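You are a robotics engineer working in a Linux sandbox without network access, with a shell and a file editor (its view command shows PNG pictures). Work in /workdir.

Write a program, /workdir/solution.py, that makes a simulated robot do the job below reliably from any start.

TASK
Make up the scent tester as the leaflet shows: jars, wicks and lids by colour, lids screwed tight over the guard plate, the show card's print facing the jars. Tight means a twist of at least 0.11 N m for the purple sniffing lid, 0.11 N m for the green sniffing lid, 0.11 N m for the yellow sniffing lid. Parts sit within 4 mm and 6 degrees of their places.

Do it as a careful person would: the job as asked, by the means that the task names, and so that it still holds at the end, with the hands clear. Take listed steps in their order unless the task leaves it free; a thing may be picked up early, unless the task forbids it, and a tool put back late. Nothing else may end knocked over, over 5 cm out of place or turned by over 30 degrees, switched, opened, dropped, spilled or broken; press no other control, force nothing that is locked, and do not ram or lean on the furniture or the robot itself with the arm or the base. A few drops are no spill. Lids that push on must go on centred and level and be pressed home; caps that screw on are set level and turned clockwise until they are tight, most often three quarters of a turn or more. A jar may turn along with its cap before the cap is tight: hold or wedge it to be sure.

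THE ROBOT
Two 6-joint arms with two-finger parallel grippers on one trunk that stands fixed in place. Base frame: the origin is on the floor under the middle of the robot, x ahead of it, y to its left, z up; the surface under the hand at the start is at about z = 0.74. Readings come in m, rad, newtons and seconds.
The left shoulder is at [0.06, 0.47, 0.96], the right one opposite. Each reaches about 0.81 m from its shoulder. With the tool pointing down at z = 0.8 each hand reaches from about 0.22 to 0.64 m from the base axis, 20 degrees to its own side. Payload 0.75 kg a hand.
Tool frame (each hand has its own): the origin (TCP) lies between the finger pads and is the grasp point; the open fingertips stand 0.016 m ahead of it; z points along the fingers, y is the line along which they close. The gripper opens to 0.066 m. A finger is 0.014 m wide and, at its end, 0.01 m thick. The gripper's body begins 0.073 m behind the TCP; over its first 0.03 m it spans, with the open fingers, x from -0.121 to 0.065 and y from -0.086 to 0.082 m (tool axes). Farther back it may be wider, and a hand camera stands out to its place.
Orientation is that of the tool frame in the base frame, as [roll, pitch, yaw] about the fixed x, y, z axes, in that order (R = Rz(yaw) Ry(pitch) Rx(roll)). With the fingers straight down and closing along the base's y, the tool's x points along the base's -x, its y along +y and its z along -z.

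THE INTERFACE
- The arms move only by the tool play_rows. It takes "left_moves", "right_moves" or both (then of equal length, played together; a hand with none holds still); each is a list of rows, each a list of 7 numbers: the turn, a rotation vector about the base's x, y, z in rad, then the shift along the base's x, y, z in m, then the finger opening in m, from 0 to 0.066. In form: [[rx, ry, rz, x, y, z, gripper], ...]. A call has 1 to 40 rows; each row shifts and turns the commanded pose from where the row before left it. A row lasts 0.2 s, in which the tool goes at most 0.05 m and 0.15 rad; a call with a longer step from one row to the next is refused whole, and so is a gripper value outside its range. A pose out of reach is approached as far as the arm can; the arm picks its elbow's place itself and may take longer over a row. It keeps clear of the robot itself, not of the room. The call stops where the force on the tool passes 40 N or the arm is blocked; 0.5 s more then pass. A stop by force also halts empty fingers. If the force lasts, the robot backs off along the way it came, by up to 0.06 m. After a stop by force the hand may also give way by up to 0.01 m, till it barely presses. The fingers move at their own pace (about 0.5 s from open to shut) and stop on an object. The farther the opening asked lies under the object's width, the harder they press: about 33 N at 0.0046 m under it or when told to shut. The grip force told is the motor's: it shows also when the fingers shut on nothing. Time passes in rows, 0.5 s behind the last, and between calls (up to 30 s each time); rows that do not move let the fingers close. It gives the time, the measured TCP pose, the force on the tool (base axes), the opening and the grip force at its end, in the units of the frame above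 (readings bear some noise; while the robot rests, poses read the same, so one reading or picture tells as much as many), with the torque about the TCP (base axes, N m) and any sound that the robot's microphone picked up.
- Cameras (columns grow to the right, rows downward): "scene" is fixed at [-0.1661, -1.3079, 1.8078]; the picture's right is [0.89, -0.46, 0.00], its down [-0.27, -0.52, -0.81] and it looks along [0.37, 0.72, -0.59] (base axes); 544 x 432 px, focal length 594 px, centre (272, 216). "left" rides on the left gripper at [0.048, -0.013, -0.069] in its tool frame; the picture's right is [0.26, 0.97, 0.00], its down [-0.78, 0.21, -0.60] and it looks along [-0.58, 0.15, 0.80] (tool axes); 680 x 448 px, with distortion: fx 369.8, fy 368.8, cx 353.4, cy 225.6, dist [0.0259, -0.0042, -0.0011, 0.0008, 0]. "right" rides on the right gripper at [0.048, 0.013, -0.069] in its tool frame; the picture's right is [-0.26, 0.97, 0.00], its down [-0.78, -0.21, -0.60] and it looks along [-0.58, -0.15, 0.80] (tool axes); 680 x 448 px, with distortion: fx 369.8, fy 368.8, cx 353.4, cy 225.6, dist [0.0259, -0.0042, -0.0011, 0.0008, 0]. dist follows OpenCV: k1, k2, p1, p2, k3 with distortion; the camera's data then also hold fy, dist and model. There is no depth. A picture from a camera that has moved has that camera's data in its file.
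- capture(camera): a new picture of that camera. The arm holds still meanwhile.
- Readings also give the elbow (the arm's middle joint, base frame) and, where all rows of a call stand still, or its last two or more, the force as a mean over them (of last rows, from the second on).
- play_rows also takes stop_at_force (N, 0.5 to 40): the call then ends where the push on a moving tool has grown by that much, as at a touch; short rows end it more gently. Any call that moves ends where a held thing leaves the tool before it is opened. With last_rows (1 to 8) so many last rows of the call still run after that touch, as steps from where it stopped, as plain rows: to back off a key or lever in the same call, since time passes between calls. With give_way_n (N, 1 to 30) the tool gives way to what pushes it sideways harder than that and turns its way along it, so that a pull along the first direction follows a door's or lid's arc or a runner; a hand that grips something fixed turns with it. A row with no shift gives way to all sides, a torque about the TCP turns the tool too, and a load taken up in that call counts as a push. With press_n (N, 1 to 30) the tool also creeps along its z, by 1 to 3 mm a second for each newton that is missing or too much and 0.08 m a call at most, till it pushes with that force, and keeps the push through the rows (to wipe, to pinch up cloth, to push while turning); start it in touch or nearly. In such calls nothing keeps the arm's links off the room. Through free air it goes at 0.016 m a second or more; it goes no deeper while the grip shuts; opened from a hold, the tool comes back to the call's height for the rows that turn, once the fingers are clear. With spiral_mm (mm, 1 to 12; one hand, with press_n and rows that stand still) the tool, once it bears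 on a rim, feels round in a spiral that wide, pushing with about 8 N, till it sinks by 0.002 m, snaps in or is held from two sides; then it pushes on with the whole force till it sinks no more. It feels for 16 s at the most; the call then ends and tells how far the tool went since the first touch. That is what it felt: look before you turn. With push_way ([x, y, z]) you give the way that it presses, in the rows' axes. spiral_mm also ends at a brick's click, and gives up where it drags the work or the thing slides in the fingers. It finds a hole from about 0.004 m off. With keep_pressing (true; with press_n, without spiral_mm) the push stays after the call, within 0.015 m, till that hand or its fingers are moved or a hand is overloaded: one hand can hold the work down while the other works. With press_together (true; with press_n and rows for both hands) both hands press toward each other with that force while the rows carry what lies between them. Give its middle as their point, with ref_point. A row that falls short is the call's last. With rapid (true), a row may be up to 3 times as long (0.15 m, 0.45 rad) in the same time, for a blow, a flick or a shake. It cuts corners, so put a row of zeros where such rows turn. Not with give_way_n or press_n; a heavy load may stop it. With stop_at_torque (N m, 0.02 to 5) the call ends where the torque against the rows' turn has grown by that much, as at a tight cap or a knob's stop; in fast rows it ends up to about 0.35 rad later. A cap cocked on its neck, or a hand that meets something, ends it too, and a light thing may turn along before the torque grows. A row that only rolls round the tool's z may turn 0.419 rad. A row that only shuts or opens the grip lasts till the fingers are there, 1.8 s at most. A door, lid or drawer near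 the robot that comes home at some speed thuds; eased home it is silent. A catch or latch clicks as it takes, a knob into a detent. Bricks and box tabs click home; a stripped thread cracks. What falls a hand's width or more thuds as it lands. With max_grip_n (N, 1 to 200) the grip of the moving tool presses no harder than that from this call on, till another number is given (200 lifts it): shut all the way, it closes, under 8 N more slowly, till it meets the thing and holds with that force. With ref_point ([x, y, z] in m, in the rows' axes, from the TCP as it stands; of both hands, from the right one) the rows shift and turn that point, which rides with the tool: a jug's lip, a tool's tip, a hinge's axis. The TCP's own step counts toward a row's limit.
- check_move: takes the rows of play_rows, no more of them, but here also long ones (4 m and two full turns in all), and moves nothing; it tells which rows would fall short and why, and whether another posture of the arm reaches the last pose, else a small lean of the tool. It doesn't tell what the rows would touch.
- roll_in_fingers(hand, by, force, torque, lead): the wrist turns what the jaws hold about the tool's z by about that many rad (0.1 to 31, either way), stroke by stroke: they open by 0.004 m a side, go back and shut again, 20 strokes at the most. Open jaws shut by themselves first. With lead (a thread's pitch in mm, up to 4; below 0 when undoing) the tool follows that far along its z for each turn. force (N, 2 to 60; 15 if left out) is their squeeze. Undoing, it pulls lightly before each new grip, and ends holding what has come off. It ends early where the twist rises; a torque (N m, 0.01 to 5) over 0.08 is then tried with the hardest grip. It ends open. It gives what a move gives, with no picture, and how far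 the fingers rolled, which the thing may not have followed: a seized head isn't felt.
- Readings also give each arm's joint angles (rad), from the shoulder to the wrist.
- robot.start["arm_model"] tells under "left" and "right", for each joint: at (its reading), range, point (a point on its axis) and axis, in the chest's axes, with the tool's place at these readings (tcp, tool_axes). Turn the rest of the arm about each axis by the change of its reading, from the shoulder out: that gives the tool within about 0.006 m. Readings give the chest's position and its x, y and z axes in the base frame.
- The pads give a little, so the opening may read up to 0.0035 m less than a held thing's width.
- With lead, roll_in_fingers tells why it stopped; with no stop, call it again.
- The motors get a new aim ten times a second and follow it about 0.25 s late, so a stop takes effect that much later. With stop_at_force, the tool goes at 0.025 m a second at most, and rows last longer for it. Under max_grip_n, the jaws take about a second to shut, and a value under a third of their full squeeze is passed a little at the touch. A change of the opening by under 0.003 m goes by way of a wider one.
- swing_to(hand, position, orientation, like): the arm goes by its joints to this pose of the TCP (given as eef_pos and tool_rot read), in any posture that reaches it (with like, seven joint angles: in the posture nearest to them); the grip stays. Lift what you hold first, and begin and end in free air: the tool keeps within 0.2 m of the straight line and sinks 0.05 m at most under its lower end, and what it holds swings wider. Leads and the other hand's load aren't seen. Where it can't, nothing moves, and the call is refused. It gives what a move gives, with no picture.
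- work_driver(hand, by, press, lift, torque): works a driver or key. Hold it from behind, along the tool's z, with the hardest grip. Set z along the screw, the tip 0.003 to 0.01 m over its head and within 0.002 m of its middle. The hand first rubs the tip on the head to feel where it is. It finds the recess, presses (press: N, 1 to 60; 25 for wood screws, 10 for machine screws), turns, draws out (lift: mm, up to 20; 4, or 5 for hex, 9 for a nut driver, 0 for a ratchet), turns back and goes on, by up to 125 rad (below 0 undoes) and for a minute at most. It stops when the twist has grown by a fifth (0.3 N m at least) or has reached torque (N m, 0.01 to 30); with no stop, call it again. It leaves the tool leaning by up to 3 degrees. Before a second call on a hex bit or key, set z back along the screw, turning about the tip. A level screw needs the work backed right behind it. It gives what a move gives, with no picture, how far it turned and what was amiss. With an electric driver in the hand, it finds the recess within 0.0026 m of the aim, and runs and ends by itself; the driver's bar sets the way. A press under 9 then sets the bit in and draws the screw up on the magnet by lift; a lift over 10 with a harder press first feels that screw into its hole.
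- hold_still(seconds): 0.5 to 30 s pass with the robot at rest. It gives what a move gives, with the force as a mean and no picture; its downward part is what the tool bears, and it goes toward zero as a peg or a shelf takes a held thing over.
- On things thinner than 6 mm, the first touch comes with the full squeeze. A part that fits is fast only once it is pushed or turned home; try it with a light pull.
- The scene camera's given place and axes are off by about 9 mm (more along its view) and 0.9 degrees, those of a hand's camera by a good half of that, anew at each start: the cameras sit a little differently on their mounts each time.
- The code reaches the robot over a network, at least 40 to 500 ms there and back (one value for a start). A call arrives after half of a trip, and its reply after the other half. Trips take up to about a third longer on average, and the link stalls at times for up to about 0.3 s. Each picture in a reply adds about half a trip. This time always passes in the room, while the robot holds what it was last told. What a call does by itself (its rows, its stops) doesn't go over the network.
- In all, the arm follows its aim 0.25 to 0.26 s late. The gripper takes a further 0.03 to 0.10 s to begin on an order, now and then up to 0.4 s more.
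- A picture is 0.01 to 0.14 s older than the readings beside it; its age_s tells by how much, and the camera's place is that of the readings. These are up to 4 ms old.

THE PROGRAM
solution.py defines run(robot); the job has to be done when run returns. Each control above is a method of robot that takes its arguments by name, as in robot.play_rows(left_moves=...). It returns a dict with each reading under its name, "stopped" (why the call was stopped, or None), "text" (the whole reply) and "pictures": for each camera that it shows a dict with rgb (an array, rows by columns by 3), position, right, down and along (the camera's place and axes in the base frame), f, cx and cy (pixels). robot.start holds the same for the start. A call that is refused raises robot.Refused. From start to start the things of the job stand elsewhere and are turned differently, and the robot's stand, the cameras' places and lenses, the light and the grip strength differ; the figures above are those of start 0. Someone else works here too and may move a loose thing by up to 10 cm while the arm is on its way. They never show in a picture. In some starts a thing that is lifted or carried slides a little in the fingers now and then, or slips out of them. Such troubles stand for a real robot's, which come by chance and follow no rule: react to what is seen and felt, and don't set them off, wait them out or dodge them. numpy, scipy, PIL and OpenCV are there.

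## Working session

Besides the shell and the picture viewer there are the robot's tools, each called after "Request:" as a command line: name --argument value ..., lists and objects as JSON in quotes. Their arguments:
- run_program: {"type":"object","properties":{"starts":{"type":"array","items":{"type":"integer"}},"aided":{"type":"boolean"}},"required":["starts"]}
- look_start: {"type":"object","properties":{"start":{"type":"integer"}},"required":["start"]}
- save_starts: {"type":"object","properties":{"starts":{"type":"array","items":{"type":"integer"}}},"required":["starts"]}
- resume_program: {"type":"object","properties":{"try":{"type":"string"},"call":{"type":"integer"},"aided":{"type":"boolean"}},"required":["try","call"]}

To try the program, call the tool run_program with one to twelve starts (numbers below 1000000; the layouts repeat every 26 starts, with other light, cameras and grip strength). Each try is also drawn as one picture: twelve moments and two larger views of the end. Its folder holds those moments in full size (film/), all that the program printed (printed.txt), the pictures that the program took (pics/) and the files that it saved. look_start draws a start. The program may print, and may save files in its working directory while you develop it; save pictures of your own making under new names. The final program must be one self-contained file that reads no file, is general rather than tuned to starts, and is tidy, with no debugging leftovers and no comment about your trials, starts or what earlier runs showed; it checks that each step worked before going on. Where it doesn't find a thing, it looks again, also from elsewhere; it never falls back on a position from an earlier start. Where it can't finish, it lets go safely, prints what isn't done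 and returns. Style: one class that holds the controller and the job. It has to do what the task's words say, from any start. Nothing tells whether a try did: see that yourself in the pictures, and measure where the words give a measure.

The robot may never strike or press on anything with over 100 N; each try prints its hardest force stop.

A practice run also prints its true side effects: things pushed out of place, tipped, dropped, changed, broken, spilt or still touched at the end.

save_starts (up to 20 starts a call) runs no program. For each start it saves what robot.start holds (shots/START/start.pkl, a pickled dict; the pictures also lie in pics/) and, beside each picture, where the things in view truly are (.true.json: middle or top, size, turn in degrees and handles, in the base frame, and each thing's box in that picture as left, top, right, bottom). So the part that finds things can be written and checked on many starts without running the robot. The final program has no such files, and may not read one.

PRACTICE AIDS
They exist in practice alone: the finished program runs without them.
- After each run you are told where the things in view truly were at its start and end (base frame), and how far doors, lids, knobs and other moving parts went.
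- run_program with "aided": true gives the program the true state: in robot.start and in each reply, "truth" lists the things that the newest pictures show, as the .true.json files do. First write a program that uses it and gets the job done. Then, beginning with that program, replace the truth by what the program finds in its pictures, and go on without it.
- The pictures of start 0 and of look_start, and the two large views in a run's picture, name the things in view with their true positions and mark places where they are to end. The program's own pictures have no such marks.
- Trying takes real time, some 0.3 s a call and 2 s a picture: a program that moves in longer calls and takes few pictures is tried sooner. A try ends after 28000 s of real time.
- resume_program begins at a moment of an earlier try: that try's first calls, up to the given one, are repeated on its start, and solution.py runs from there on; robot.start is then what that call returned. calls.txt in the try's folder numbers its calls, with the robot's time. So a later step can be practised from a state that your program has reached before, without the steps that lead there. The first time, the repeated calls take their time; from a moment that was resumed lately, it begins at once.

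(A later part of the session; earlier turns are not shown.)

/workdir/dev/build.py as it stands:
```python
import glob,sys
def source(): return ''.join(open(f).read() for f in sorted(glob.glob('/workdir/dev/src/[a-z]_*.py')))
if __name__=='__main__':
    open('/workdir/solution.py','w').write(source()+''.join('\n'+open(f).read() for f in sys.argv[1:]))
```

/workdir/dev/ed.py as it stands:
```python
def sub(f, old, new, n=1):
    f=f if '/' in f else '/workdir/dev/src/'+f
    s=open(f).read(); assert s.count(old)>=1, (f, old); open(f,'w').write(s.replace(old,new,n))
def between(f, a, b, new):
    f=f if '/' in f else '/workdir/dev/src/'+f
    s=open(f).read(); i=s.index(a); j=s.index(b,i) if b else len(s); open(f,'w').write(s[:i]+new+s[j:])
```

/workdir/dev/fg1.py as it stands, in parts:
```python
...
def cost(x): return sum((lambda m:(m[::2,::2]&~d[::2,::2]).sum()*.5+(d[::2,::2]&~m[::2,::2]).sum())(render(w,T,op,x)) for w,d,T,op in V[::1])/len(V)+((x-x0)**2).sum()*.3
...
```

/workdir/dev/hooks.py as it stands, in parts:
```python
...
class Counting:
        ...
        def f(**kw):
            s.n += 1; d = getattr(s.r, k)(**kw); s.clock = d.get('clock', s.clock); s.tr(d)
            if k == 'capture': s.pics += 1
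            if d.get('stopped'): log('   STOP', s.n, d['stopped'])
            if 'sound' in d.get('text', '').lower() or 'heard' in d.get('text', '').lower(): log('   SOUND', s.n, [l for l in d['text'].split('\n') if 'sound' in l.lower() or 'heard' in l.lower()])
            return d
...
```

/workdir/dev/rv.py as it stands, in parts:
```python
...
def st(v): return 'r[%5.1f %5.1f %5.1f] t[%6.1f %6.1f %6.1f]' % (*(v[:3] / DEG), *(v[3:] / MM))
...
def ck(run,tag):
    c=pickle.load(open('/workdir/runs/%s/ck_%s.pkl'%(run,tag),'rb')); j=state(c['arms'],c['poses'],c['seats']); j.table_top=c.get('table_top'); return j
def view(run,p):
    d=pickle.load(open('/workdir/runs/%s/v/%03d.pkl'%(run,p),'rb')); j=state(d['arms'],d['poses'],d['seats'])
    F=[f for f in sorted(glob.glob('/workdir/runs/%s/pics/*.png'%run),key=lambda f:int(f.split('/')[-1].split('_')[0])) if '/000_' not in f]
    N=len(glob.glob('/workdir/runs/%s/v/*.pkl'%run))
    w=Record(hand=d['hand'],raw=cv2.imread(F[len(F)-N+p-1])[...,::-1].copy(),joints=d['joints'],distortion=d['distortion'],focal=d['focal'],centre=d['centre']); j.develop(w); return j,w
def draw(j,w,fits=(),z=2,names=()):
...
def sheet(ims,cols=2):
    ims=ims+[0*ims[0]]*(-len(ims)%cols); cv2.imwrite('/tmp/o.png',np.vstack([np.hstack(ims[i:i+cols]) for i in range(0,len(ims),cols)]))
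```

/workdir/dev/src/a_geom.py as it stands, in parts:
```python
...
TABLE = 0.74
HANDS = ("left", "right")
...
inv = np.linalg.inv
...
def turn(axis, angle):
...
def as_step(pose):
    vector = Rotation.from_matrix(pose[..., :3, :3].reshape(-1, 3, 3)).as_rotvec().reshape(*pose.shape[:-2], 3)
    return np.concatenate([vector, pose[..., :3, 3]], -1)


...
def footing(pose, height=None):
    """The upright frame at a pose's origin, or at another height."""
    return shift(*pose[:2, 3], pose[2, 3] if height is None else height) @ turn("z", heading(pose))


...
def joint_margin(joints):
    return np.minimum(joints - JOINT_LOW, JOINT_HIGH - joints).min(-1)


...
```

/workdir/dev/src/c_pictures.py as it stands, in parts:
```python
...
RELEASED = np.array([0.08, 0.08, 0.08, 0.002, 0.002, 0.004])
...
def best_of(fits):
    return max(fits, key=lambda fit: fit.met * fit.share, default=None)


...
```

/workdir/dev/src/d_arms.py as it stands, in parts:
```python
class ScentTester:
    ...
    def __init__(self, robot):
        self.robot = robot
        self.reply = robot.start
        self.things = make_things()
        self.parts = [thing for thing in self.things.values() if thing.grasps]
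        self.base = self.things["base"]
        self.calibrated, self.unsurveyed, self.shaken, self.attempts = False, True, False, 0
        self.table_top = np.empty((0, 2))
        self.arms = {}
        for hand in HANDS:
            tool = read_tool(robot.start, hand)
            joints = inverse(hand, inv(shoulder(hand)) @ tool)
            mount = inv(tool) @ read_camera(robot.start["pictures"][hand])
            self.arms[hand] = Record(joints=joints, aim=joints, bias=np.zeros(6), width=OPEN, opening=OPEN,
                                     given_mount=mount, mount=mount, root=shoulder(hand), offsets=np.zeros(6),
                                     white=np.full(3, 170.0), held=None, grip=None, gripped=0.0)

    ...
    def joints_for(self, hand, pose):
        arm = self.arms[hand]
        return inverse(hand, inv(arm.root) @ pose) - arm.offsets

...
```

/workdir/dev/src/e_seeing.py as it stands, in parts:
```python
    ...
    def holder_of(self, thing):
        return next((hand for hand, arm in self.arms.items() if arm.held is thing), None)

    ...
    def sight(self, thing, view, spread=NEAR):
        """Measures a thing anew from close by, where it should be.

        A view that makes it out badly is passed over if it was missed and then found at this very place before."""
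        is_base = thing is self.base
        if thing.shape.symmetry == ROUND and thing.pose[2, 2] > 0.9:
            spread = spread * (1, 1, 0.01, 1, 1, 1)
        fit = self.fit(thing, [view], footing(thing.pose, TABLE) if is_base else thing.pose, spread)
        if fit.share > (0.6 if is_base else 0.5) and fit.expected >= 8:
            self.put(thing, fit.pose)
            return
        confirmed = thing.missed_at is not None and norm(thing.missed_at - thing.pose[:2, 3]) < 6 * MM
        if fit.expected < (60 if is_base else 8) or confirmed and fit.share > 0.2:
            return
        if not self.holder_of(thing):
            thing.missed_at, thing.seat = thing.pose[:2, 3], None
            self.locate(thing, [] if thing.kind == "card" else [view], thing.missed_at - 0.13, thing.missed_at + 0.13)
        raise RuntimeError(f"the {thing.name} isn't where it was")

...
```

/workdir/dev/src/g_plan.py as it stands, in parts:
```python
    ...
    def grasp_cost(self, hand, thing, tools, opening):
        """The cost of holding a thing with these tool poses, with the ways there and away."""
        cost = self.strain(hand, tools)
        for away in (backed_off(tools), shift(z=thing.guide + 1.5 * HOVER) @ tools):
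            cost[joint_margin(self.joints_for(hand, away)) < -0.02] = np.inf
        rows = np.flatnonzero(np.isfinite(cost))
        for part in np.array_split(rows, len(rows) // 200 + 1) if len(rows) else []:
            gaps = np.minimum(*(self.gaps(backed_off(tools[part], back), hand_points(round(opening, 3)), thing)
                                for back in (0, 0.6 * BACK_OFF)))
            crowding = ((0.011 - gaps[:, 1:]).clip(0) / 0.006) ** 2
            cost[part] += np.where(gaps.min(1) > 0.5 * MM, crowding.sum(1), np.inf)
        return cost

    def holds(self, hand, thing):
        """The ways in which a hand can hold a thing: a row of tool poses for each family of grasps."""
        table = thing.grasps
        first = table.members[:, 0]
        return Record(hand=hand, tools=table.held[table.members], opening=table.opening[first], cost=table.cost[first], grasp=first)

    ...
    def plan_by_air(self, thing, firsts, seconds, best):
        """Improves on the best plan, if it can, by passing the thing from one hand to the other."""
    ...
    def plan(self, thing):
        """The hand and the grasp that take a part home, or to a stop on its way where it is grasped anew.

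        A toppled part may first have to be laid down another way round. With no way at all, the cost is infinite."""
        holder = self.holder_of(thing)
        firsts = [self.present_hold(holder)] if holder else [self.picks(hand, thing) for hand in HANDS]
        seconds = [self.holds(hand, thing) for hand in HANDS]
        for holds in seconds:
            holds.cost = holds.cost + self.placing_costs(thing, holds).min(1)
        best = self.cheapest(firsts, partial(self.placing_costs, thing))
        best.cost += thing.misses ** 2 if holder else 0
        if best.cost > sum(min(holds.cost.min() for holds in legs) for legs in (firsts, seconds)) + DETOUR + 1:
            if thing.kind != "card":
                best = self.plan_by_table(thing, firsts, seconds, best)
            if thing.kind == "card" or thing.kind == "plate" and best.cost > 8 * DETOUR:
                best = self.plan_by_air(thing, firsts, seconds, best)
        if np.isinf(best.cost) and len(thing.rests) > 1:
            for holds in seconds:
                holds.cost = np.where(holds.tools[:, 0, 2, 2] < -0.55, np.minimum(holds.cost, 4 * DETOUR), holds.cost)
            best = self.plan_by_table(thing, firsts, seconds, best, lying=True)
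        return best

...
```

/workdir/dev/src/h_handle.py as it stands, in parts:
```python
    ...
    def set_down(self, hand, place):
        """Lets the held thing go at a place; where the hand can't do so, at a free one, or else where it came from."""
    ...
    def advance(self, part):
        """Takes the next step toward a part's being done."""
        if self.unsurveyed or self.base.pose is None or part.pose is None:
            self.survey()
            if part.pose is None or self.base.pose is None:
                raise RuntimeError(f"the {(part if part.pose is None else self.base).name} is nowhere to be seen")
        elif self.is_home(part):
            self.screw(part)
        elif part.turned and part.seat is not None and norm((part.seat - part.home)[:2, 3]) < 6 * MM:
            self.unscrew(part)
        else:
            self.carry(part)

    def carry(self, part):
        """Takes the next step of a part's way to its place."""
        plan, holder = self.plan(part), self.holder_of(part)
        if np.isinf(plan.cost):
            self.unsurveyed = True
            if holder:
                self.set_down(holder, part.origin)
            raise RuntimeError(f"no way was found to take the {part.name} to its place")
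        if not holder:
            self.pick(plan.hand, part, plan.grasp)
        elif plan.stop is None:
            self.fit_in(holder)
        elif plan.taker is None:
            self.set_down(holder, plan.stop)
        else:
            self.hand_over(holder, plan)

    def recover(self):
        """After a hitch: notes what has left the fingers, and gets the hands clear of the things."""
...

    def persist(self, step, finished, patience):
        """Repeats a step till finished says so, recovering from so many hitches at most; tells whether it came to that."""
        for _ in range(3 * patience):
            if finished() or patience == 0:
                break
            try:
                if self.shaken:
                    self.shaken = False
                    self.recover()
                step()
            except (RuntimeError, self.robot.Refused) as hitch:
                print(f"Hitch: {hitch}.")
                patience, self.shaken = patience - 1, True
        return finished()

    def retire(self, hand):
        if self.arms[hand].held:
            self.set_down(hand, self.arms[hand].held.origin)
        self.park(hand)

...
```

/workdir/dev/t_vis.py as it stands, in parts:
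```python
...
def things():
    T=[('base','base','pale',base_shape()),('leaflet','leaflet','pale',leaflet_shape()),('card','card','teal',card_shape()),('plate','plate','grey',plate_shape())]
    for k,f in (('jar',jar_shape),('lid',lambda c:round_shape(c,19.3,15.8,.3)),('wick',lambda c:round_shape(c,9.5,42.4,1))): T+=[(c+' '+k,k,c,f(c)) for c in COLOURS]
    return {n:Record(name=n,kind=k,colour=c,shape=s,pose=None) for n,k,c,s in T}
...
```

View /tmp/o.png

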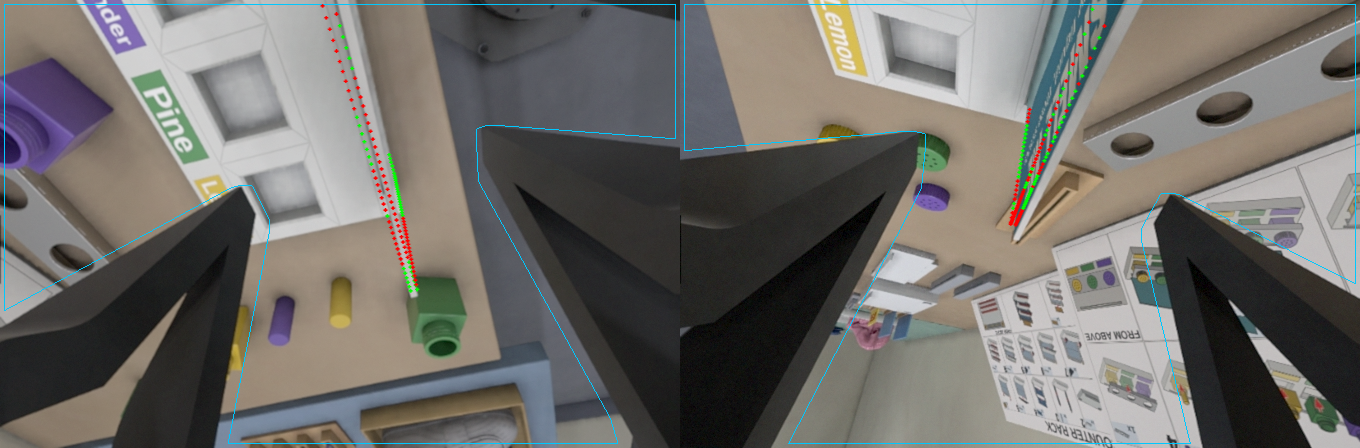

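```bash
cd /workdir/dev; python3 - <<'E'
from ed import *
sub('e_seeing.py','''        fit = self.fit(thing, [view], footing(thing.pose, TABLE) if is_base else thing.pose, spread)
''','''        fit = self.fit(thing, [view], footing(thing.pose, TABLE) if is_base else thing.pose, spread)
        if thing.kind == "card" and fit.share < 0.8 and not self.holder_of(thing):
            fit = best_of([fit] + [self.fit(thing, [view], thing.pose @ turn("x", lean), spread) for lean in (-0.08, -0.04, 0.04, 0.08)])
''')
sub('g_plan.py','''            cost[joint_margin(self.joints_for(hand, away)) < -0.02] = np.inf
''','''            excess = (-joint_margin(self.joints_for(hand, away))).clip(0)
            cost += np.where(excess < 0.07, (excess / 0.025) ** 2, np.inf)
''')
sub('g_plan.py','''        if np.isinf(best.cost) and len(thing.rests) > 1:
''','''        if np.isinf(best.cost) and thing.kind == "card":
            best = self.plan_by_air(thing, firsts, [self.holds(hand, thing) for hand in HANDS], best)
        if np.isinf(best.cost) and len(thing.rests) > 1:
''')
sub('g_plan.py','''        A toppled part may first have to be laid down another way round. With no way at all, the cost is infinite."""''',
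'''        A toppled part may first have to be laid down another way round, and the card to be passed there and back.
        With no way at all, the cost is infinite."""''')
sub('h_handle.py','''            if holder:
                self.set_down(holder, part.origin)
''','''            if holder and part.kind != "card":
                self.set_down(holder, part.origin)
''')
E
cat > t_x.py <<'E'
from rv import *
ims=[]
for run,p in (('033_start123',41),('033_start112',39),('033_start106',51),('033_start109',43),('033_start121',55),('033_start129',46)):
    j,w=view(run,p); c=j.things['card']; P=c.pose
    F=[j.fit(c,[w],P@turn('x',l),RELEASED) for l in (0,-.08,-.04,.04,.08)]; f=best_of(F); print([round(f.share,2) for f in F],f.met,f.expected,st(as_step(inv(P)@f.pose)))
    ims.append(draw(j,w,[(c,f)],1))
sheet(ims)
j=ck('033_start108','0069'); c=j.things['card']; print(j.plan(c))
E
python3 t_x.py
```

```text
[np.float64(0.42), np.float64(0.35), np.float64(0.9), np.float64(0.29), np.float64(0.29)] 72 80.0 r[ -2.3  -0.2  -0.1] t[  -0.0   -0.0   -2.5]
[np.float64(0.43), np.float64(0.93), np.float64(0.93), np.float64(0.28), np.float64(0.14)] 126 135.0 r[ -3.4   4.1   1.3] t[  -0.3   -2.3    3.7]
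[np.float64(0.46), np.float64(0.94), np.float64(0.94), np.float64(0.25), np.float64(0.39)] 113 120.0 r[ -3.2   3.4   0.7] t[  -0.5   -1.4    2.7]
[np.float64(0.49), np.float64(0.93), np.float64(0.92), np.float64(0.28), np.float64(0.26)] 104 112.0 r[ -1.9   1.8   0.3] t[   1.0    0.2    1.5]
[np.float64(0.49), np.float64(0.96), np.float64(0.96), np.float64(0.25), np.float64(0.33)] 121 126.0 r[ -2.5   3.7   0.8] t[  -0.6   -1.2    3.5]
[np.float64(0.43), np.float64(0.94), np.float64(0.94), np.float64(0.28), np.float64(0.31)] 120 128.0 r[ -3.2   4.6   1.2] t[  -0.4   -1.5    3.9]
namespace(cost=np.float64(3.703324512759967), hand='right', grasp=None, stop=None, taker=None)
```

```bash
cd /workdir/dev; python3 - <<'E'
from ed import *
between('h_handle.py','    def persist(self','    def retire(self','''    def persist(self, step, finished, patience):
        """Repeats a step till finished says so, recovering from so many hitches at most; tells whether it came to that."""
        self.patience = patience
        for _ in range(3 * patience):
            if finished() or self.patience <= 0:
                break
            try:
                if self.shaken:
                    self.shaken = False
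                    self.recover()
                step()
            except (RuntimeError, ValueError, self.robot.Refused) as hitch:
                print(f"Hitch: {hitch}.")
                self.patience, self.shaken = self.patience - 1, True
        return finished()

''')
sub('h_handle.py','''            if part.pose is None or self.base.pose is None:
''','''            if part.pose is None or self.base.pose is None:
                self.patience -= 3
''')
sub('d_arms.py','''        self.calibrated, self.unsurveyed, self.shaken, self.attempts = False, True, False, 0
''','''        self.calibrated, self.unsurveyed, self.shaken = False, True, False
        self.attempts, self.patience = 0, 0
''')
E
python3 build.py hooks.py; cat /tmp/dry_a.txt /tmp/dry_b.txt | grep -B1 '^   '; wc -l /tmp/dry_?.txt
```

```text
5  pj:L52 gj:R45 yj:L30 pw:L15R15 gw:L38 yw:L23 pp:R7R7 pl:R23 gl:R15 yl:R0 cc:R7x0 32s
      cc/r slide short 4
  27 /tmp/dry_a.txt
  32 /tmp/dry_b.txt
  59 total
```

Request:
run_program --starts '[134,135,136,137,139,145,147,149,151,152,154,155]' --aided true

```text
start 134: the program ran to its end; ended at 1229 s after 624 calls; force stops 0; side effects: none; picture: runs/034_start134/film.png
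truly, at the start (base frame, m): tester base middle [0.448, -0.035, 0.754], turned 85.0 degrees; purple scent jar middle [0.659, 0.216, 0.77], turned 54.0 degrees; purple scent wick middle [0.591, 0.175, 0.762], turned -137.0 degrees; green scent jar middle [0.373, 0.125, 0.77], turned 0.0 degrees; green scent wick middle [0.501, 0.242, 0.762], turned 113.0 degrees; yellow scent jar middle [0.666, 0.12, 0.77], turned -14.0 degrees; yellow scent wick middle [0.337, 0.189, 0.762], turned -122.0 degrees; guard plate middle [0.59, -0.008, 0.747], turned -86.0 degrees; teal show card middle [0.659, -0.226, 0.801], turned -89.0 degrees; purple sniffing lid middle [0.368, -0.308, 0.748], turned 87.0 degrees; green sniffing lid middle [0.366, -0.196, 0.748], turned 127.0 degrees; yellow sniffing lid middle [0.525, -0.238, 0.748], turned -63.0 degrees; small left-foot grey bear slipper middle [0.387, 0.461, 0.773], turned -88.0 degrees; purple size ticket middle [0.541, 0.455, 0.767], turned -90.0 degrees; grey size ticket middle [0.577, 0.455, 0.767], turned -90.0 degrees; ticket holder middle [0.595, 0.455, 0.75], turned -90.0 degrees
truly, at the end (base frame, m): tester base middle [0.448, -0.035, 0.754], turned 85.0 degrees; purple scent jar middle [0.452, -0.102, 0.782], turned -5.0 degrees; green scent jar middle [0.458, -0.036, 0.782], turned -95.0 degrees; yellow scent jar middle [0.463, 0.03, 0.782], turned -96.0 degrees; guard plate middle [0.458, -0.037, 0.792], turned -95.0 degrees; teal show card middle [0.388, -0.03, 0.807], turned 85.0 degrees; purple sniffing lid middle [0.452, -0.102, 0.809], turned 128.0 degrees; green sniffing lid middle [0.458, -0.036, 0.809], turned 143.0 degrees; yellow sniffing lid middle [0.463, 0.03, 0.809], turned -61.0 degrees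; small left-foot grey bear slipper middle [0.387, 0.461, 0.773], turned -88.0 degrees; deep shelf board middle [0.396, -0.638, 0.753], turned -90.0 degrees; ticket holder middle [0.595, 0.455, 0.75], turned -90.0 degrees; shallow shelf board middle [0.531, -0.638, 0.753], turned -90.0 degrees
Hitch: the base isn't where it was.
Hitch: the card won't go into its place.
The scent tester is made up.
624 calls 141 pics cpu 171

start 135: the program ran to its end; ended at 1346 s after 635 calls; force stops 0; side effects: none; picture: runs/034_start135/film.png
truly, at the start (base frame, m): tester base middle [0.501, -0.092, 0.754], turned 178.0 degrees; purple scent jar middle [0.673, 0.085, 0.77], turned 76.0 degrees; purple scent wick middle [0.576, 0.174, 0.762], turned 62.0 degrees; green scent jar middle [0.452, 0.105, 0.77], turned -156.0 degrees; green scent wick middle [0.673, 0.159, 0.762], turned 64.0 degrees; yellow scent jar middle [0.546, 0.081, 0.77], turned -143.0 degrees; yellow scent wick middle [0.48, 0.167, 0.762], turned 37.0 degrees; guard plate middle [0.679, -0.161, 0.747], turned -102.0 degrees; teal show card middle [0.687, -0.373, 0.801], turned -88.0 degrees; purple sniffing lid middle [0.526, -0.365, 0.748], turned -124.0 degrees; green sniffing lid middle [0.553, -0.254, 0.748], turned -75.0 degrees; yellow sniffing lid middle [0.469, -0.291, 0.748], turned 78.0 degrees; long carton tray middle [0.487, 0.7, 0.753], turned -90.0 degrees; small right-foot purple rabbit slipper middle [0.488, 0.458, 0.768], turned 85.0 degrees; card holder middle [0.688, -0.373, 0.752], turned -88.0 degrees; small left-foot grey bear slipper middle [0.487, 0.361, 0.773], turned -88.0 degrees
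truly, at the end (base frame, m): tester base middle [0.501, -0.092, 0.754], turned 178.0 degrees; purple scent jar middle [0.567, -0.085, 0.782], turned 88.0 degrees; green scent jar middle [0.501, -0.082, 0.782], turned 177.0 degrees; yellow scent jar middle [0.435, -0.08, 0.782], turned 177.0 degrees; guard plate middle [0.501, -0.083, 0.792], turned 178.0 degrees; teal show card middle [0.5, -0.153, 0.807], turned 178.0 degrees; purple sniffing lid middle [0.567, -0.085, 0.809], turned 12.0 degrees; green sniffing lid middle [0.501, -0.082, 0.809], turned -47.0 degrees; yellow sniffing lid middle [0.435, -0.08, 0.809], turned 117.0 degrees; small left-foot grey bear slipper middle [0.487, 0.361, 0.773], turned -88.0 degrees
Hitch: the base isn't where it was.
Hitch: the purple lid isn't where it was.
The scent tester is made up.
635 calls 142 pics cpu 179

start 136: the program ran to its end; ended at 1258 s after 629 calls; force stops 0; side effects: none; picture: runs/034_start136/film.png
truly, at the start (base frame, m): tester base middle [0.471, -0.078, 0.754], turned -92.0 degrees; purple scent jar middle [0.627, 0.215, 0.77], turned 154.0 degrees; purple scent wick middle [0.491, 0.192, 0.762], turned -39.0 degrees; green scent jar middle [0.405, 0.068, 0.77], turned 178.0 degrees; green scent wick middle [0.541, 0.241, 0.762], turned 153.0 degrees; yellow scent jar middle [0.433, 0.142, 0.77], turned 7.0 degrees; yellow scent wick middle [0.543, 0.159, 0.762], turned 0.0 degrees; guard plate middle [0.604, -0.007, 0.747], turned -88.0 degrees; teal show card middle [0.575, -0.357, 0.801], turned -94.0 degrees; purple sniffing lid middle [0.437, -0.314, 0.748], turned 159.0 degrees; green sniffing lid middle [0.587, -0.221, 0.748], turned 105.0 degrees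; yellow sniffing lid middle [0.393, -0.22, 0.748], turned -168.0 degrees; small left-foot grey bear slipper middle [0.387, 0.411, 0.773], turned -88.0 degrees; purple size ticket middle [0.541, 0.405, 0.767], turned -90.0 degrees; card holder middle [0.577, -0.357, 0.752], turned -94.0 degrees
truly, at the end (base frame, m): tester base middle [0.47, -0.078, 0.754], turned -92.0 degrees; purple scent jar middle [0.462, -0.012, 0.782], turned 87.0 degrees; green scent jar middle [0.46, -0.078, 0.782], turned 177.0 degrees; yellow scent jar middle [0.458, -0.144, 0.782], turned -3.0 degrees; guard plate middle [0.46, -0.078, 0.792], turned -92.0 degrees; teal show card middle [0.528, -0.079, 0.807], turned -92.0 degrees; purple sniffing lid middle [0.462, -0.012, 0.809], turned -87.0 degrees; green sniffing lid middle [0.46, -0.078, 0.809], turned -152.0 degrees; yellow sniffing lid middle [0.458, -0.144, 0.809], turned -140.0 degrees; small left-foot grey bear slipper middle [0.387, 0.411, 0.773], turned -88.0 degrees; small right-foot purple rabbit slipper middle [0.388, 0.508, 0.768], turned 85.0 degrees; deep shelf board middle [0.396, -0.688, 0.753], turned -90.0 degrees; card holder middle [0.575, -0.357, 0.752], turned -94.0 degrees; ticket holder middle [0.595, 0.405, 0.75], turned -90.0 degrees
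Hitch: the yellow jar isn't where it was.
Hitch: the plate won't go into its place.
Hitch: the plate won't go into its place.
The scent tester is made up.
629 calls 139 pics cpu 182

start 137: the program ran to its end; ended at 1226 s after 594 calls; force stops 0; side effects: none; picture: runs/034_start137/film.png
truly, at the start (base frame, m): tester base middle [0.438, -0.029, 0.754], turned 136.0 degrees; purple scent jar middle [0.641, 0.184, 0.77], turned 30.0 degrees; purple scent wick middle [0.651, 0.266, 0.762], turned 134.0 degrees; green scent jar middle [0.396, 0.13, 0.77], turned 175.0 degrees; green scent wick middle [0.51, 0.161, 0.762], turned 42.0 degrees; yellow scent jar middle [0.429, 0.205, 0.77], turned 98.0 degrees; yellow scent wick middle [0.45, 0.265, 0.762], turned 0.0 degrees; guard plate middle [0.598, 0.017, 0.747], turned -92.0 degrees; teal show card middle [0.617, -0.267, 0.801], turned -98.0 degrees; purple sniffing lid middle [0.437, -0.316, 0.748], turned 14.0 degrees; green sniffing lid middle [0.49, -0.218, 0.748], turned 134.0 degrees; yellow sniffing lid middle [0.403, -0.219, 0.748], turned 120.0 degrees; small left-foot grey bear slipper middle [0.387, 0.461, 0.773], turned -88.0 degrees; grey size ticket middle [0.577, 0.455, 0.767], turned -90.0 degrees; ticket holder middle [0.595, 0.455, 0.75], turned -90.0 degrees; card holder middle [0.619, -0.268, 0.752], turned -98.0 degrees
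truly, at the end (base frame, m): tester base middle [0.438, -0.029, 0.754], turned 136.0 degrees; purple scent jar middle [0.492, -0.068, 0.782], turned 46.0 degrees; green scent jar middle [0.445, -0.022, 0.782], turned 135.0 degrees; yellow scent jar middle [0.398, 0.024, 0.782], turned 44.0 degrees; guard plate middle [0.444, -0.021, 0.792], turned -43.0 degrees; teal show card middle [0.397, -0.072, 0.807], turned 136.0 degrees; purple sniffing lid middle [0.492, -0.068, 0.809], turned 66.0 degrees; green sniffing lid middle [0.445, -0.022, 0.809], turned 165.0 degrees; yellow sniffing lid middle [0.398, 0.024, 0.809], turned 170.0 degrees; small left-foot grey bear slipper middle [0.387, 0.461, 0.773], turned -88.0 degrees; small right-foot purple rabbit slipper middle [0.388, 0.558, 0.768], turned 85.0 degrees; deep shelf board middle [0.396, -0.638, 0.753], turned -90.0 degrees; purple size ticket middle [0.541, 0.455, 0.767], turned -90.0 degrees; grey size ticket middle [0.577, 0.455, 0.767], turned -90.0 degrees; ticket holder middle [0.595, 0.455, 0.75], turned -90.0 degrees; shallow shelf board middle [0.531, -0.638, 0.753], turned -90.0 degrees
Hitch: the purple wick won't go into its place.
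The scent tester is made up.
594 calls 129 pics cpu 152

start 139: the program ran to its end; ended at 1297 s after 556 calls; force stops 0; side effects: none; picture: runs/034_start139/film.png
truly, at the start (base frame, m): tester base middle [0.463, -0.105, 0.754], turned -87.0 degrees; purple scent jar middle [0.657, 0.143, 0.77], turned 114.0 degrees; purple scent wick middle [0.447, 0.181, 0.762], turned -66.0 degrees; green scent jar middle [0.391, 0.062, 0.77], turned -133.0 degrees; green scent wick middle [0.538, 0.133, 0.762], turned 50.0 degrees; yellow scent jar middle [0.478, 0.072, 0.77], turned -104.0 degrees; yellow scent wick middle [0.333, 0.186, 0.762], turned 117.0 degrees; guard plate middle [0.626, -0.019, 0.747], turned 100.0 degrees; teal show card middle [0.626, -0.229, 0.801], turned -77.0 degrees; purple sniffing lid middle [0.428, -0.255, 0.748], turned 22.0 degrees; green sniffing lid middle [0.509, -0.322, 0.748], turned -39.0 degrees; yellow sniffing lid middle [0.352, -0.172, 0.748], turned -100.0 degrees; card holder middle [0.627, -0.229, 0.752], turned -77.0 degrees
truly, at the end (base frame, m): tester base middle [0.463, -0.105, 0.754], turned -87.0 degrees; purple scent jar middle [0.449, -0.04, 0.782], turned 92.0 degrees; green scent jar middle [0.453, -0.106, 0.782], turned -88.0 degrees; yellow scent jar middle [0.457, -0.172, 0.782], turned 92.0 degrees; guard plate middle [0.453, -0.105, 0.792], turned 93.0 degrees; teal show card middle [0.524, -0.102, 0.807], turned -87.0 degrees; purple sniffing lid middle [0.449, -0.04, 0.809], turned 57.0 degrees; green sniffing lid middle [0.453, -0.106, 0.809], turned 16.0 degrees; yellow sniffing lid middle [0.457, -0.172, 0.809], turned -100.0 degrees; small left-foot grey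 bear slipper middle [0.387, 0.411, 0.773], turned -88.0 degrees; small right-foot purple rabbit slipper middle [0.387, 0.508, 0.768], turned 85.0 degrees; purple size ticket middle [0.541, 0.405, 0.767], turned -90.0 degrees; deep shelf board middle [0.397, -0.688, 0.753], turned -90.0 degrees; grey size ticket middle [0.577, 0.405, 0.767], turned -90.0 degrees; ticket holder middle [0.595, 0.405, 0.75], turned -90.0 degrees; pink size ticket middle [0.613, 0.405, 0.767], turned -90.0 degrees
The scent tester is made up.
556 calls 123 pics cpu 180

start 145: the program ran to its end; ended at 1083 s after 495 calls; force stops 0; side effects: none; picture: runs/034_start145/film.png
truly, at the start (base frame, m): tester base middle [0.389, 0.073, 0.754], turned -91.0 degrees; purple scent jar middle [0.614, 0.212, 0.77], turned -110.0 degrees; purple scent wick middle [0.632, 0.296, 0.762], turned 73.0 degrees; green scent jar middle [0.421, 0.279, 0.77], turned -178.0 degrees; green scent wick middle [0.723, 0.285, 0.762], turned 109.0 degrees; yellow scent jar middle [0.507, 0.207, 0.77], turned -130.0 degrees; yellow scent wick middle [0.477, 0.325, 0.762], turned -105.0 degrees; guard plate middle [0.604, 0.071, 0.747], turned 108.0 degrees; teal show card middle [0.577, -0.213, 0.801], turned -91.0 degrees; purple sniffing lid middle [0.483, -0.206, 0.748], turned 108.0 degrees; green sniffing lid middle [0.511, -0.045, 0.748], turned 82.0 degrees; yellow sniffing lid middle [0.391, -0.178, 0.748], turned -102.0 degrees; small left-foot grey bear slipper middle [0.387, 0.511, 0.773], turned -88.0 degrees; purple size ticket middle [0.541, 0.505, 0.767], turned -90.0 degrees; grey size ticket middle [0.577, 0.505, 0.767], turned -90.0 degrees; pink size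 ticket middle [0.613, 0.505, 0.767], turned -90.0 degrees
truly, at the end (base frame, m): tester base middle [0.389, 0.073, 0.754], turned -91.0 degrees; purple scent jar middle [0.381, 0.139, 0.782], turned 179.0 degrees; green scent jar middle [0.379, 0.073, 0.782], turned 88.0 degrees; yellow scent jar middle [0.378, 0.007, 0.782], turned 177.0 degrees; guard plate middle [0.379, 0.073, 0.792], turned 88.0 degrees; teal show card middle [0.448, 0.071, 0.807], turned -92.0 degrees; purple sniffing lid middle [0.381, 0.139, 0.809], turned -153.0 degrees; green sniffing lid middle [0.379, 0.073, 0.809], turned 112.0 degrees; yellow sniffing lid middle [0.378, 0.007, 0.809], turned -69.0 degrees; small left-foot grey bear slipper middle [0.387, 0.511, 0.773], turned -88.0 degrees; deep shelf board middle [0.396, -0.588, 0.753], turned -90.0 degrees; purple size ticket middle [0.541, 0.505, 0.767], turned -90.0 degrees; shallow shelf board middle [0.531, -0.588, 0.753], turned -90.0 degrees; grey size ticket middle [0.577, 0.505, 0.767], turned -90.0 degrees
The scent tester is made up.
495 calls 113 pics cpu 117

start 147: the program ran to its end; ended at 1661 s after 749 calls; force stops 0; side effects: none; picture: runs/034_start147/film.png
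truly, at the start (base frame, m): tester base middle [0.454, -0.048, 0.754], turned 3.0 degrees; purple scent jar middle [0.722, 0.148, 0.77], turned 27.0 degrees; purple scent wick middle [0.387, 0.225, 0.762], turned 100.0 degrees; green scent jar middle [0.473, 0.075, 0.77], turned 125.0 degrees; green scent wick middle [0.642, 0.192, 0.762], turned -117.0 degrees; yellow scent jar middle [0.446, 0.164, 0.77], turned -8.0 degrees; yellow scent wick middle [0.532, 0.177, 0.762], turned 78.0 degrees; guard plate middle [0.617, -0.012, 0.747], turned -87.0 degrees; teal show card middle [0.618, -0.23, 0.801], turned -88.0 degrees; purple sniffing lid middle [0.387, -0.295, 0.748], turned -1.0 degrees; green sniffing lid middle [0.511, -0.241, 0.748], turned 50.0 degrees; yellow sniffing lid middle [0.355, -0.224, 0.748], turned 14.0 degrees; small left-foot grey bear slipper middle [0.387, 0.461, 0.773], turned -88.0 degrees; purple size ticket middle [0.541, 0.455, 0.767], turned -90.0 degrees; ticket holder middle [0.595, 0.455, 0.75], turned -90.0 degrees; card holder middle [0.619, -0.23, 0.752], turned -88.0 degrees
truly, at the end (base frame, m): tester base middle [0.452, -0.051, 0.754], turned 4.0 degrees; purple scent jar middle [0.387, -0.065, 0.782], turned 4.0 degrees; green scent jar middle [0.453, -0.06, 0.782], turned 93.0 degrees; yellow scent jar middle [0.519, -0.056, 0.782], turned -177.0 degrees; guard plate middle [0.453, -0.059, 0.792], turned 4.0 degrees; teal show card middle [0.447, 0.007, 0.807], turned 4.0 degrees; purple sniffing lid middle [0.387, -0.065, 0.809], turned 52.0 degrees; green sniffing lid middle [0.453, -0.06, 0.809], turned 59.0 degrees; yellow sniffing lid middle [0.519, -0.056, 0.809], turned 109.0 degrees; small left-foot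 grey bear slipper middle [0.387, 0.461, 0.773], turned -88.0 degrees; small right-foot purple rabbit slipper middle [0.388, 0.558, 0.768], turned 85.0 degrees; deep shelf board middle [0.396, -0.638, 0.753], turned -90.0 degrees; purple size ticket middle [0.541, 0.455, 0.767], turned -90.0 degrees; grey size ticket middle [0.577, 0.455, 0.767], turned -90.0 degrees; ticket holder middle [0.595, 0.455, 0.75], turned -90.0 degrees; pink size ticket middle [0.613, 0.455, 0.767], turned -90.0 degrees
Hitch: the card won't go into its place.
Hitch: the card won't go into its place.
Hitch: the card won't go into its place.
The scent tester is made up.
749 calls 153 pics cpu 166

start 149: the program ran to its end; ended at 1018 s after 547 calls; force stops 0; side effects: none; picture: runs/034_start149/film.png
truly, at the start (base frame, m): tester base middle [0.403, -0.055, 0.754], turned 85.0 degrees; purple scent jar middle [0.527, -0.086, 0.77], turned 107.0 degrees; purple scent wick middle [0.482, 0.132, 0.762], turned 71.0 degrees; green scent jar middle [0.35, 0.166, 0.77], turned -114.0 degrees; green scent wick middle [0.694, 0.2, 0.762], turned 42.0 degrees; yellow scent jar middle [0.544, 0.135, 0.77], turned -115.0 degrees; yellow scent wick middle [0.423, 0.127, 0.762], turned -140.0 degrees; guard plate middle [0.608, -0.054, 0.747], turned -92.0 degrees; teal show card middle [0.599, -0.295, 0.801], turned -90.0 degrees; purple sniffing lid middle [0.509, -0.336, 0.748], turned -150.0 degrees; green sniffing lid middle [0.527, -0.237, 0.748], turned -1.0 degrees; yellow sniffing lid middle [0.428, -0.261, 0.748], turned -17.0 degrees; small left-foot grey bear slipper middle [0.387, 0.411, 0.773], turned -88.0 degrees; purple size ticket middle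 [0.541, 0.405, 0.767], turned -90.0 degrees; card holder middle [0.6, -0.295, 0.752], turned -90.0 degrees; grey size ticket middle [0.577, 0.405, 0.767], turned -90.0 degrees
truly, at the end (base frame, m): tester base middle [0.402, -0.055, 0.754], turned 85.0 degrees; purple scent jar middle [0.406, -0.122, 0.782], turned 174.0 degrees; yellow scent jar middle [0.419, 0.01, 0.782], turned 173.0 degrees; guard plate middle [0.413, -0.055, 0.792], turned -96.0 degrees; teal show card middle [0.342, -0.05, 0.807], turned 85.0 degrees; purple sniffing lid middle [0.406, -0.122, 0.809], turned 118.0 degrees; green sniffing lid middle [0.412, -0.056, 0.809], turned 56.0 degrees; yellow sniffing lid middle [0.419, 0.01, 0.809], turned 26.0 degrees; small left-foot grey bear slipper middle [0.387, 0.411, 0.773], turned -88.0 degrees; small right-foot purple rabbit slipper middle [0.388, 0.508, 0.768], turned 85.0 degrees; purple size ticket middle [0.541, 0.405, 0.767], turned -90.0 degrees; deep shelf board middle [0.396, -0.688, 0.753], turned -90.0 degrees; grey size ticket middle [0.577, 0.405, 0.767], turned -90.0 degrees; ticket holder middle [0.595, 0.405, 0.75], turned -90.0 degrees; pink size ticket middle [0.613, 0.405, 0.767], turned -90.0 degrees; long carton tray middle [0.387, 0.75, 0.753], turned -90.0 degrees
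The scent tester is made up.
547 calls 123 pics cpu 141

start 151: the program ran to its end; ended at 1220 s after 609 calls; force stops 0; side effects: none; picture: runs/034_start151/film.png
truly, at the start (base frame, m): tester base middle [0.479, 0.005, 0.754], turned -94.0 degrees; purple scent jar middle [0.592, 0.163, 0.77], turned -160.0 degrees; purple scent wick middle [0.508, 0.185, 0.762], turned 90.0 degrees; green scent jar middle [0.352, 0.063, 0.77], turned 149.0 degrees; green scent wick middle [0.651, 0.185, 0.762], turned 18.0 degrees; yellow scent jar middle [0.45, 0.184, 0.77], turned -121.0 degrees; yellow scent wick middle [0.45, 0.262, 0.762], turned 37.0 degrees; guard plate middle [0.614, -0.041, 0.747], turned -86.0 degrees; teal show card middle [0.591, -0.279, 0.801], turned -91.0 degrees; purple sniffing lid middle [0.456, -0.304, 0.748], turned 177.0 degrees; green sniffing lid middle [0.53, -0.141, 0.748], turned 94.0 degrees; yellow sniffing lid middle [0.444, -0.149, 0.748], turned -148.0 degrees; card holder middle [0.592, -0.279, 0.752], turned -91.0 degrees; small left-foot grey bear slipper middle [0.387, 0.461, 0.773], turned -88.0 degrees
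truly, at the end (base frame, m): tester base middle [0.479, 0.005, 0.754], turned -94.0 degrees; green scent jar middle [0.469, 0.006, 0.782], turned 86.0 degrees; yellow scent jar middle [0.465, -0.06, 0.782], turned 84.0 degrees; guard plate middle [0.469, 0.007, 0.792], turned -95.0 degrees; teal show card middle [0.54, 0.001, 0.807], turned -94.0 degrees; purple sniffing lid middle [0.474, 0.071, 0.809], turned -62.0 degrees; green sniffing lid middle [0.469, 0.006, 0.809], turned 129.0 degrees; yellow sniffing lid middle [0.465, -0.06, 0.809], turned -131.0 degrees; small left-foot grey bear slipper middle [0.387, 0.461, 0.773], turned -88.0 degrees; small right-foot purple rabbit slipper middle [0.388, 0.558, 0.768], turned 85.0 degrees; deep shelf board middle [0.396, -0.638, 0.753], turned -90.0 degrees; purple size ticket middle [0.541, 0.455, 0.767], turned -90.0 degrees; grey size ticket middle [0.577, 0.455, 0.767], turned -90.0 degrees; ticket holder middle [0.595, 0.455, 0.75], turned -90.0 degrees; pink size ticket middle [0.613, 0.455, 0.767], turned -90.0 degrees; shallow shelf board middle [0.531, -0.638, 0.753], turned -90.0 degrees
Hitch: the purple jar has slipped from the fingers.
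The scent tester is made up.
609 calls 133 pics cpu 180

start 152: the program ran to its end; ended at 529 s after 209 calls; force stops 0; side effects: none; picture: runs/034_start152/film.png
truly, at the start (base frame, m): tester base middle [0.449, -0.147, 0.754], turned -5.0 degrees; purple scent jar middle [0.625, 0.083, 0.77], turned -9.0 degrees; purple scent wick middle [0.482, 0.172, 0.762], turned 57.0 degrees; green scent jar middle [0.391, 0.036, 0.77], turned 98.0 degrees; green scent wick middle [0.653, 0.138, 0.762], turned -49.0 degrees; yellow scent jar middle [0.469, -0.009, 0.77], turned -27.0 degrees; yellow scent wick middle [0.404, 0.11, 0.762], turned 60.0 degrees; guard plate middle [0.627, -0.069, 0.747], turned -82.0 degrees; teal show card middle [0.53, -0.394, 0.801], turned -111.0 degrees; purple sniffing lid middle [0.364, -0.439, 0.748], turned -15.0 degrees; green sniffing lid middle [0.429, -0.278, 0.748], turned -166.0 degrees; card holder middle [0.531, -0.394, 0.752], turned -111.0 degrees; small left-foot grey bear slipper middle [0.387, 0.361, 0.773], turned -88.0 degrees; tester leaflet middle [0.79, -0.205, 0.873], turned -88.0 degrees; grey size ticket middle [0.577, 0.355, 0.767], turned -90.0 degrees
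truly, at the end (base frame, m): tester base middle [0.449, -0.147, 0.754], turned -5.0 degrees; purple scent jar middle [0.701, 0.072, 0.771], turned -9.0 degrees; purple scent wick middle [0.482, 0.172, 0.762], turned 57.0 degrees; green scent jar middle [0.391, 0.036, 0.77], turned 98.0 degrees; green scent wick middle [0.653, 0.138, 0.762], turned -49.0 degrees; yellow scent jar middle [0.469, -0.009, 0.77], turned -27.0 degrees; yellow scent wick middle [0.404, 0.11, 0.762], turned 60.0 degrees; guard plate middle [0.627, -0.069, 0.747], turned -82.0 degrees; teal show card middle [0.53, -0.394, 0.801], turned -111.0 degrees; purple sniffing lid middle [0.364, -0.439, 0.748], turned -15.0 degrees; green sniffing lid middle [0.429, -0.278, 0.748], turned -166.0 degrees; yellow sniffing lid middle [0.356, -0.293, 0.748], turned 85.0 degrees; small right-foot purple rabbit slipper middle [0.388, 0.458, 0.768], turned 85.0 degrees; small left-foot grey bear slipper middle [0.387, 0.361, 0.773], turned -88.0 degrees; card holder middle [0.531, -0.394, 0.752], turned -111.0 degrees; purple size ticket middle [0.541, 0.355, 0.767], turned -90.0 degrees
Hitch: the purple jar isn't where it was.
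Hitch: no way was found to take the purple jar to its place.
Hitch: no way was found to take the purple jar to its place.
Hitch: no way was found to take the purple jar to its place.
Hitch: no way was found to take the purple jar to its place.
Hitch: no way was found to take the purple jar to its place.
Hitch: no way was found to take the purple jar to its place.
Hitch: no way was found to take the purple jar to its place.
Hitch: no way was found to take the purple jar to its place.
Hitch: no way was found to take the purple jar to its place.
Not done: purple jar, green jar, yellow jar, purple wick, green wick, yellow wick, plate, purple lid, green lid, yellow lid, card.
209 calls 89 pics cpu 185

start 154: the program ran to its end; ended at 1182 s after 598 calls; force stops 0; side effects: none; picture: runs/034_start154/film.png
truly, at the start (base frame, m): tester base middle [0.49, -0.106, 0.754], turned -90.0 degrees; purple scent jar middle [0.602, 0.023, 0.77], turned 31.0 degrees; purple scent wick middle [0.522, 0.057, 0.762], turned -107.0 degrees; green scent jar middle [0.416, 0.06, 0.77], turned -157.0 degrees; green scent wick middle [0.554, 0.146, 0.762], turned 137.0 degrees; yellow scent jar middle [0.492, 0.137, 0.77], turned 20.0 degrees; yellow scent wick middle [0.358, 0.2, 0.762], turned 134.0 degrees; guard plate middle [0.608, -0.138, 0.747], turned -87.0 degrees; teal show card middle [0.586, -0.345, 0.801], turned -90.0 degrees; purple sniffing lid middle [0.492, -0.435, 0.748], turned -51.0 degrees; green sniffing lid middle [0.407, -0.26, 0.748], turned -88.0 degrees; yellow sniffing lid middle [0.472, -0.36, 0.748], turned 161.0 degrees; small left-foot grey bear slipper middle [0.387, 0.361, 0.773], turned -88.0 degrees; purple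 size ticket middle [0.541, 0.355, 0.767], turned -90.0 degrees; card holder middle [0.587, -0.345, 0.752], turned -90.0 degrees; grey size ticket middle [0.577, 0.355, 0.767], turned -90.0 degrees
truly, at the end (base frame, m): tester base middle [0.489, -0.106, 0.754], turned -90.0 degrees; purple scent jar middle [0.48, -0.04, 0.782], turned -2.0 degrees; green scent jar middle [0.48, -0.106, 0.782], turned -91.0 degrees; yellow scent jar middle [0.479, -0.172, 0.782], turned -2.0 degrees; guard plate middle [0.479, -0.106, 0.792], turned -90.0 degrees; teal show card middle [0.549, -0.106, 0.807], turned -90.0 degrees; purple sniffing lid middle [0.48, -0.04, 0.809], turned 70.0 degrees; green sniffing lid middle [0.48, -0.106, 0.809], turned -65.0 degrees; yellow sniffing lid middle [0.479, -0.172, 0.809], turned 143.0 degrees; small right-foot purple rabbit slipper middle [0.387, 0.458, 0.768], turned 85.0 degrees; small left-foot grey bear slipper middle [0.387, 0.361, 0.773], turned -88.0 degrees; long carton tray middle [0.387, 0.7, 0.753], turned -90.0 degrees; grey size ticket middle [0.577, 0.355, 0.767], turned -90.0 degrees; card holder middle [0.585, -0.345, 0.752], turned -90.0 degrees; deep shelf board middle [0.397, -0.738, 0.753], turned -90.0 degrees; ticket holder middle [0.595, 0.355, 0.75], turned -90.0 degrees
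The scent tester is made up.
598 calls 132 pics cpu 175

start 155: the program ran to its end; ended at 1330 s after 575 calls; force stops 0; side effects: none; picture: runs/034_start155/film.png
truly, at the start (base frame, m): tester base middle [0.444, -0.094, 0.754], turned -43.0 degrees; purple scent jar middle [0.655, 0.038, 0.77], turned 160.0 degrees; purple scent wick middle [0.514, 0.126, 0.762], turned 74.0 degrees; green scent jar middle [0.432, 0.089, 0.77], turned -169.0 degrees; green scent wick middle [0.559, 0.191, 0.762], turned 178.0 degrees; yellow scent jar middle [0.589, 0.071, 0.77], turned -98.0 degrees; yellow scent wick middle [0.331, 0.159, 0.762], turned -91.0 degrees; guard plate middle [0.612, -0.127, 0.747], turned -97.0 degrees; teal show card middle [0.626, -0.344, 0.801], turned -75.0 degrees; purple sniffing lid middle [0.415, -0.297, 0.748], turned -76.0 degrees; green sniffing lid middle [0.512, -0.286, 0.748], turned -94.0 degrees; yellow sniffing lid middle [0.352, -0.28, 0.748], turned 108.0 degrees; card holder middle [0.627, -0.344, 0.752], turned -75.0 degrees; small left-foot grey bear slipper middle [0.387, 0.361, 0.773], turned -88.0 degrees
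truly, at the end (base frame, m): tester base middle [0.444, -0.094, 0.754], turned -44.0 degrees; purple scent jar middle [0.389, -0.056, 0.782], turned 136.0 degrees; green scent jar middle [0.437, -0.101, 0.782], turned 135.0 degrees; yellow scent jar middle [0.485, -0.147, 0.782], turned -135.0 degrees; guard plate middle [0.438, -0.102, 0.792], turned 136.0 degrees; teal show card middle [0.483, -0.054, 0.807], turned -44.0 degrees; purple sniffing lid middle [0.389, -0.056, 0.809], turned -48.0 degrees; green sniffing lid middle [0.437, -0.101, 0.809], turned -83.0 degrees; yellow sniffing lid middle [0.485, -0.147, 0.809], turned 128.0 degrees; small right-foot purple rabbit slipper middle [0.388, 0.458, 0.768], turned 85.0 degrees; small left-foot grey bear slipper middle [0.387, 0.361, 0.773], turned -88.0 degrees; purple size ticket middle [0.541, 0.355, 0.767], turned -90.0 degrees; grey size ticket middle [0.577, 0.355, 0.767], turned -90.0 degrees; long carton tray middle [0.387, 0.7, 0.753], turned -90.0 degrees; ticket holder middle [0.595, 0.355, 0.75], turned -90.0 degrees; deep shelf board middle [0.396, -0.738, 0.753], turned -90.0 degrees
The scent tester is made up.
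575 calls 133 pics cpu 145
```

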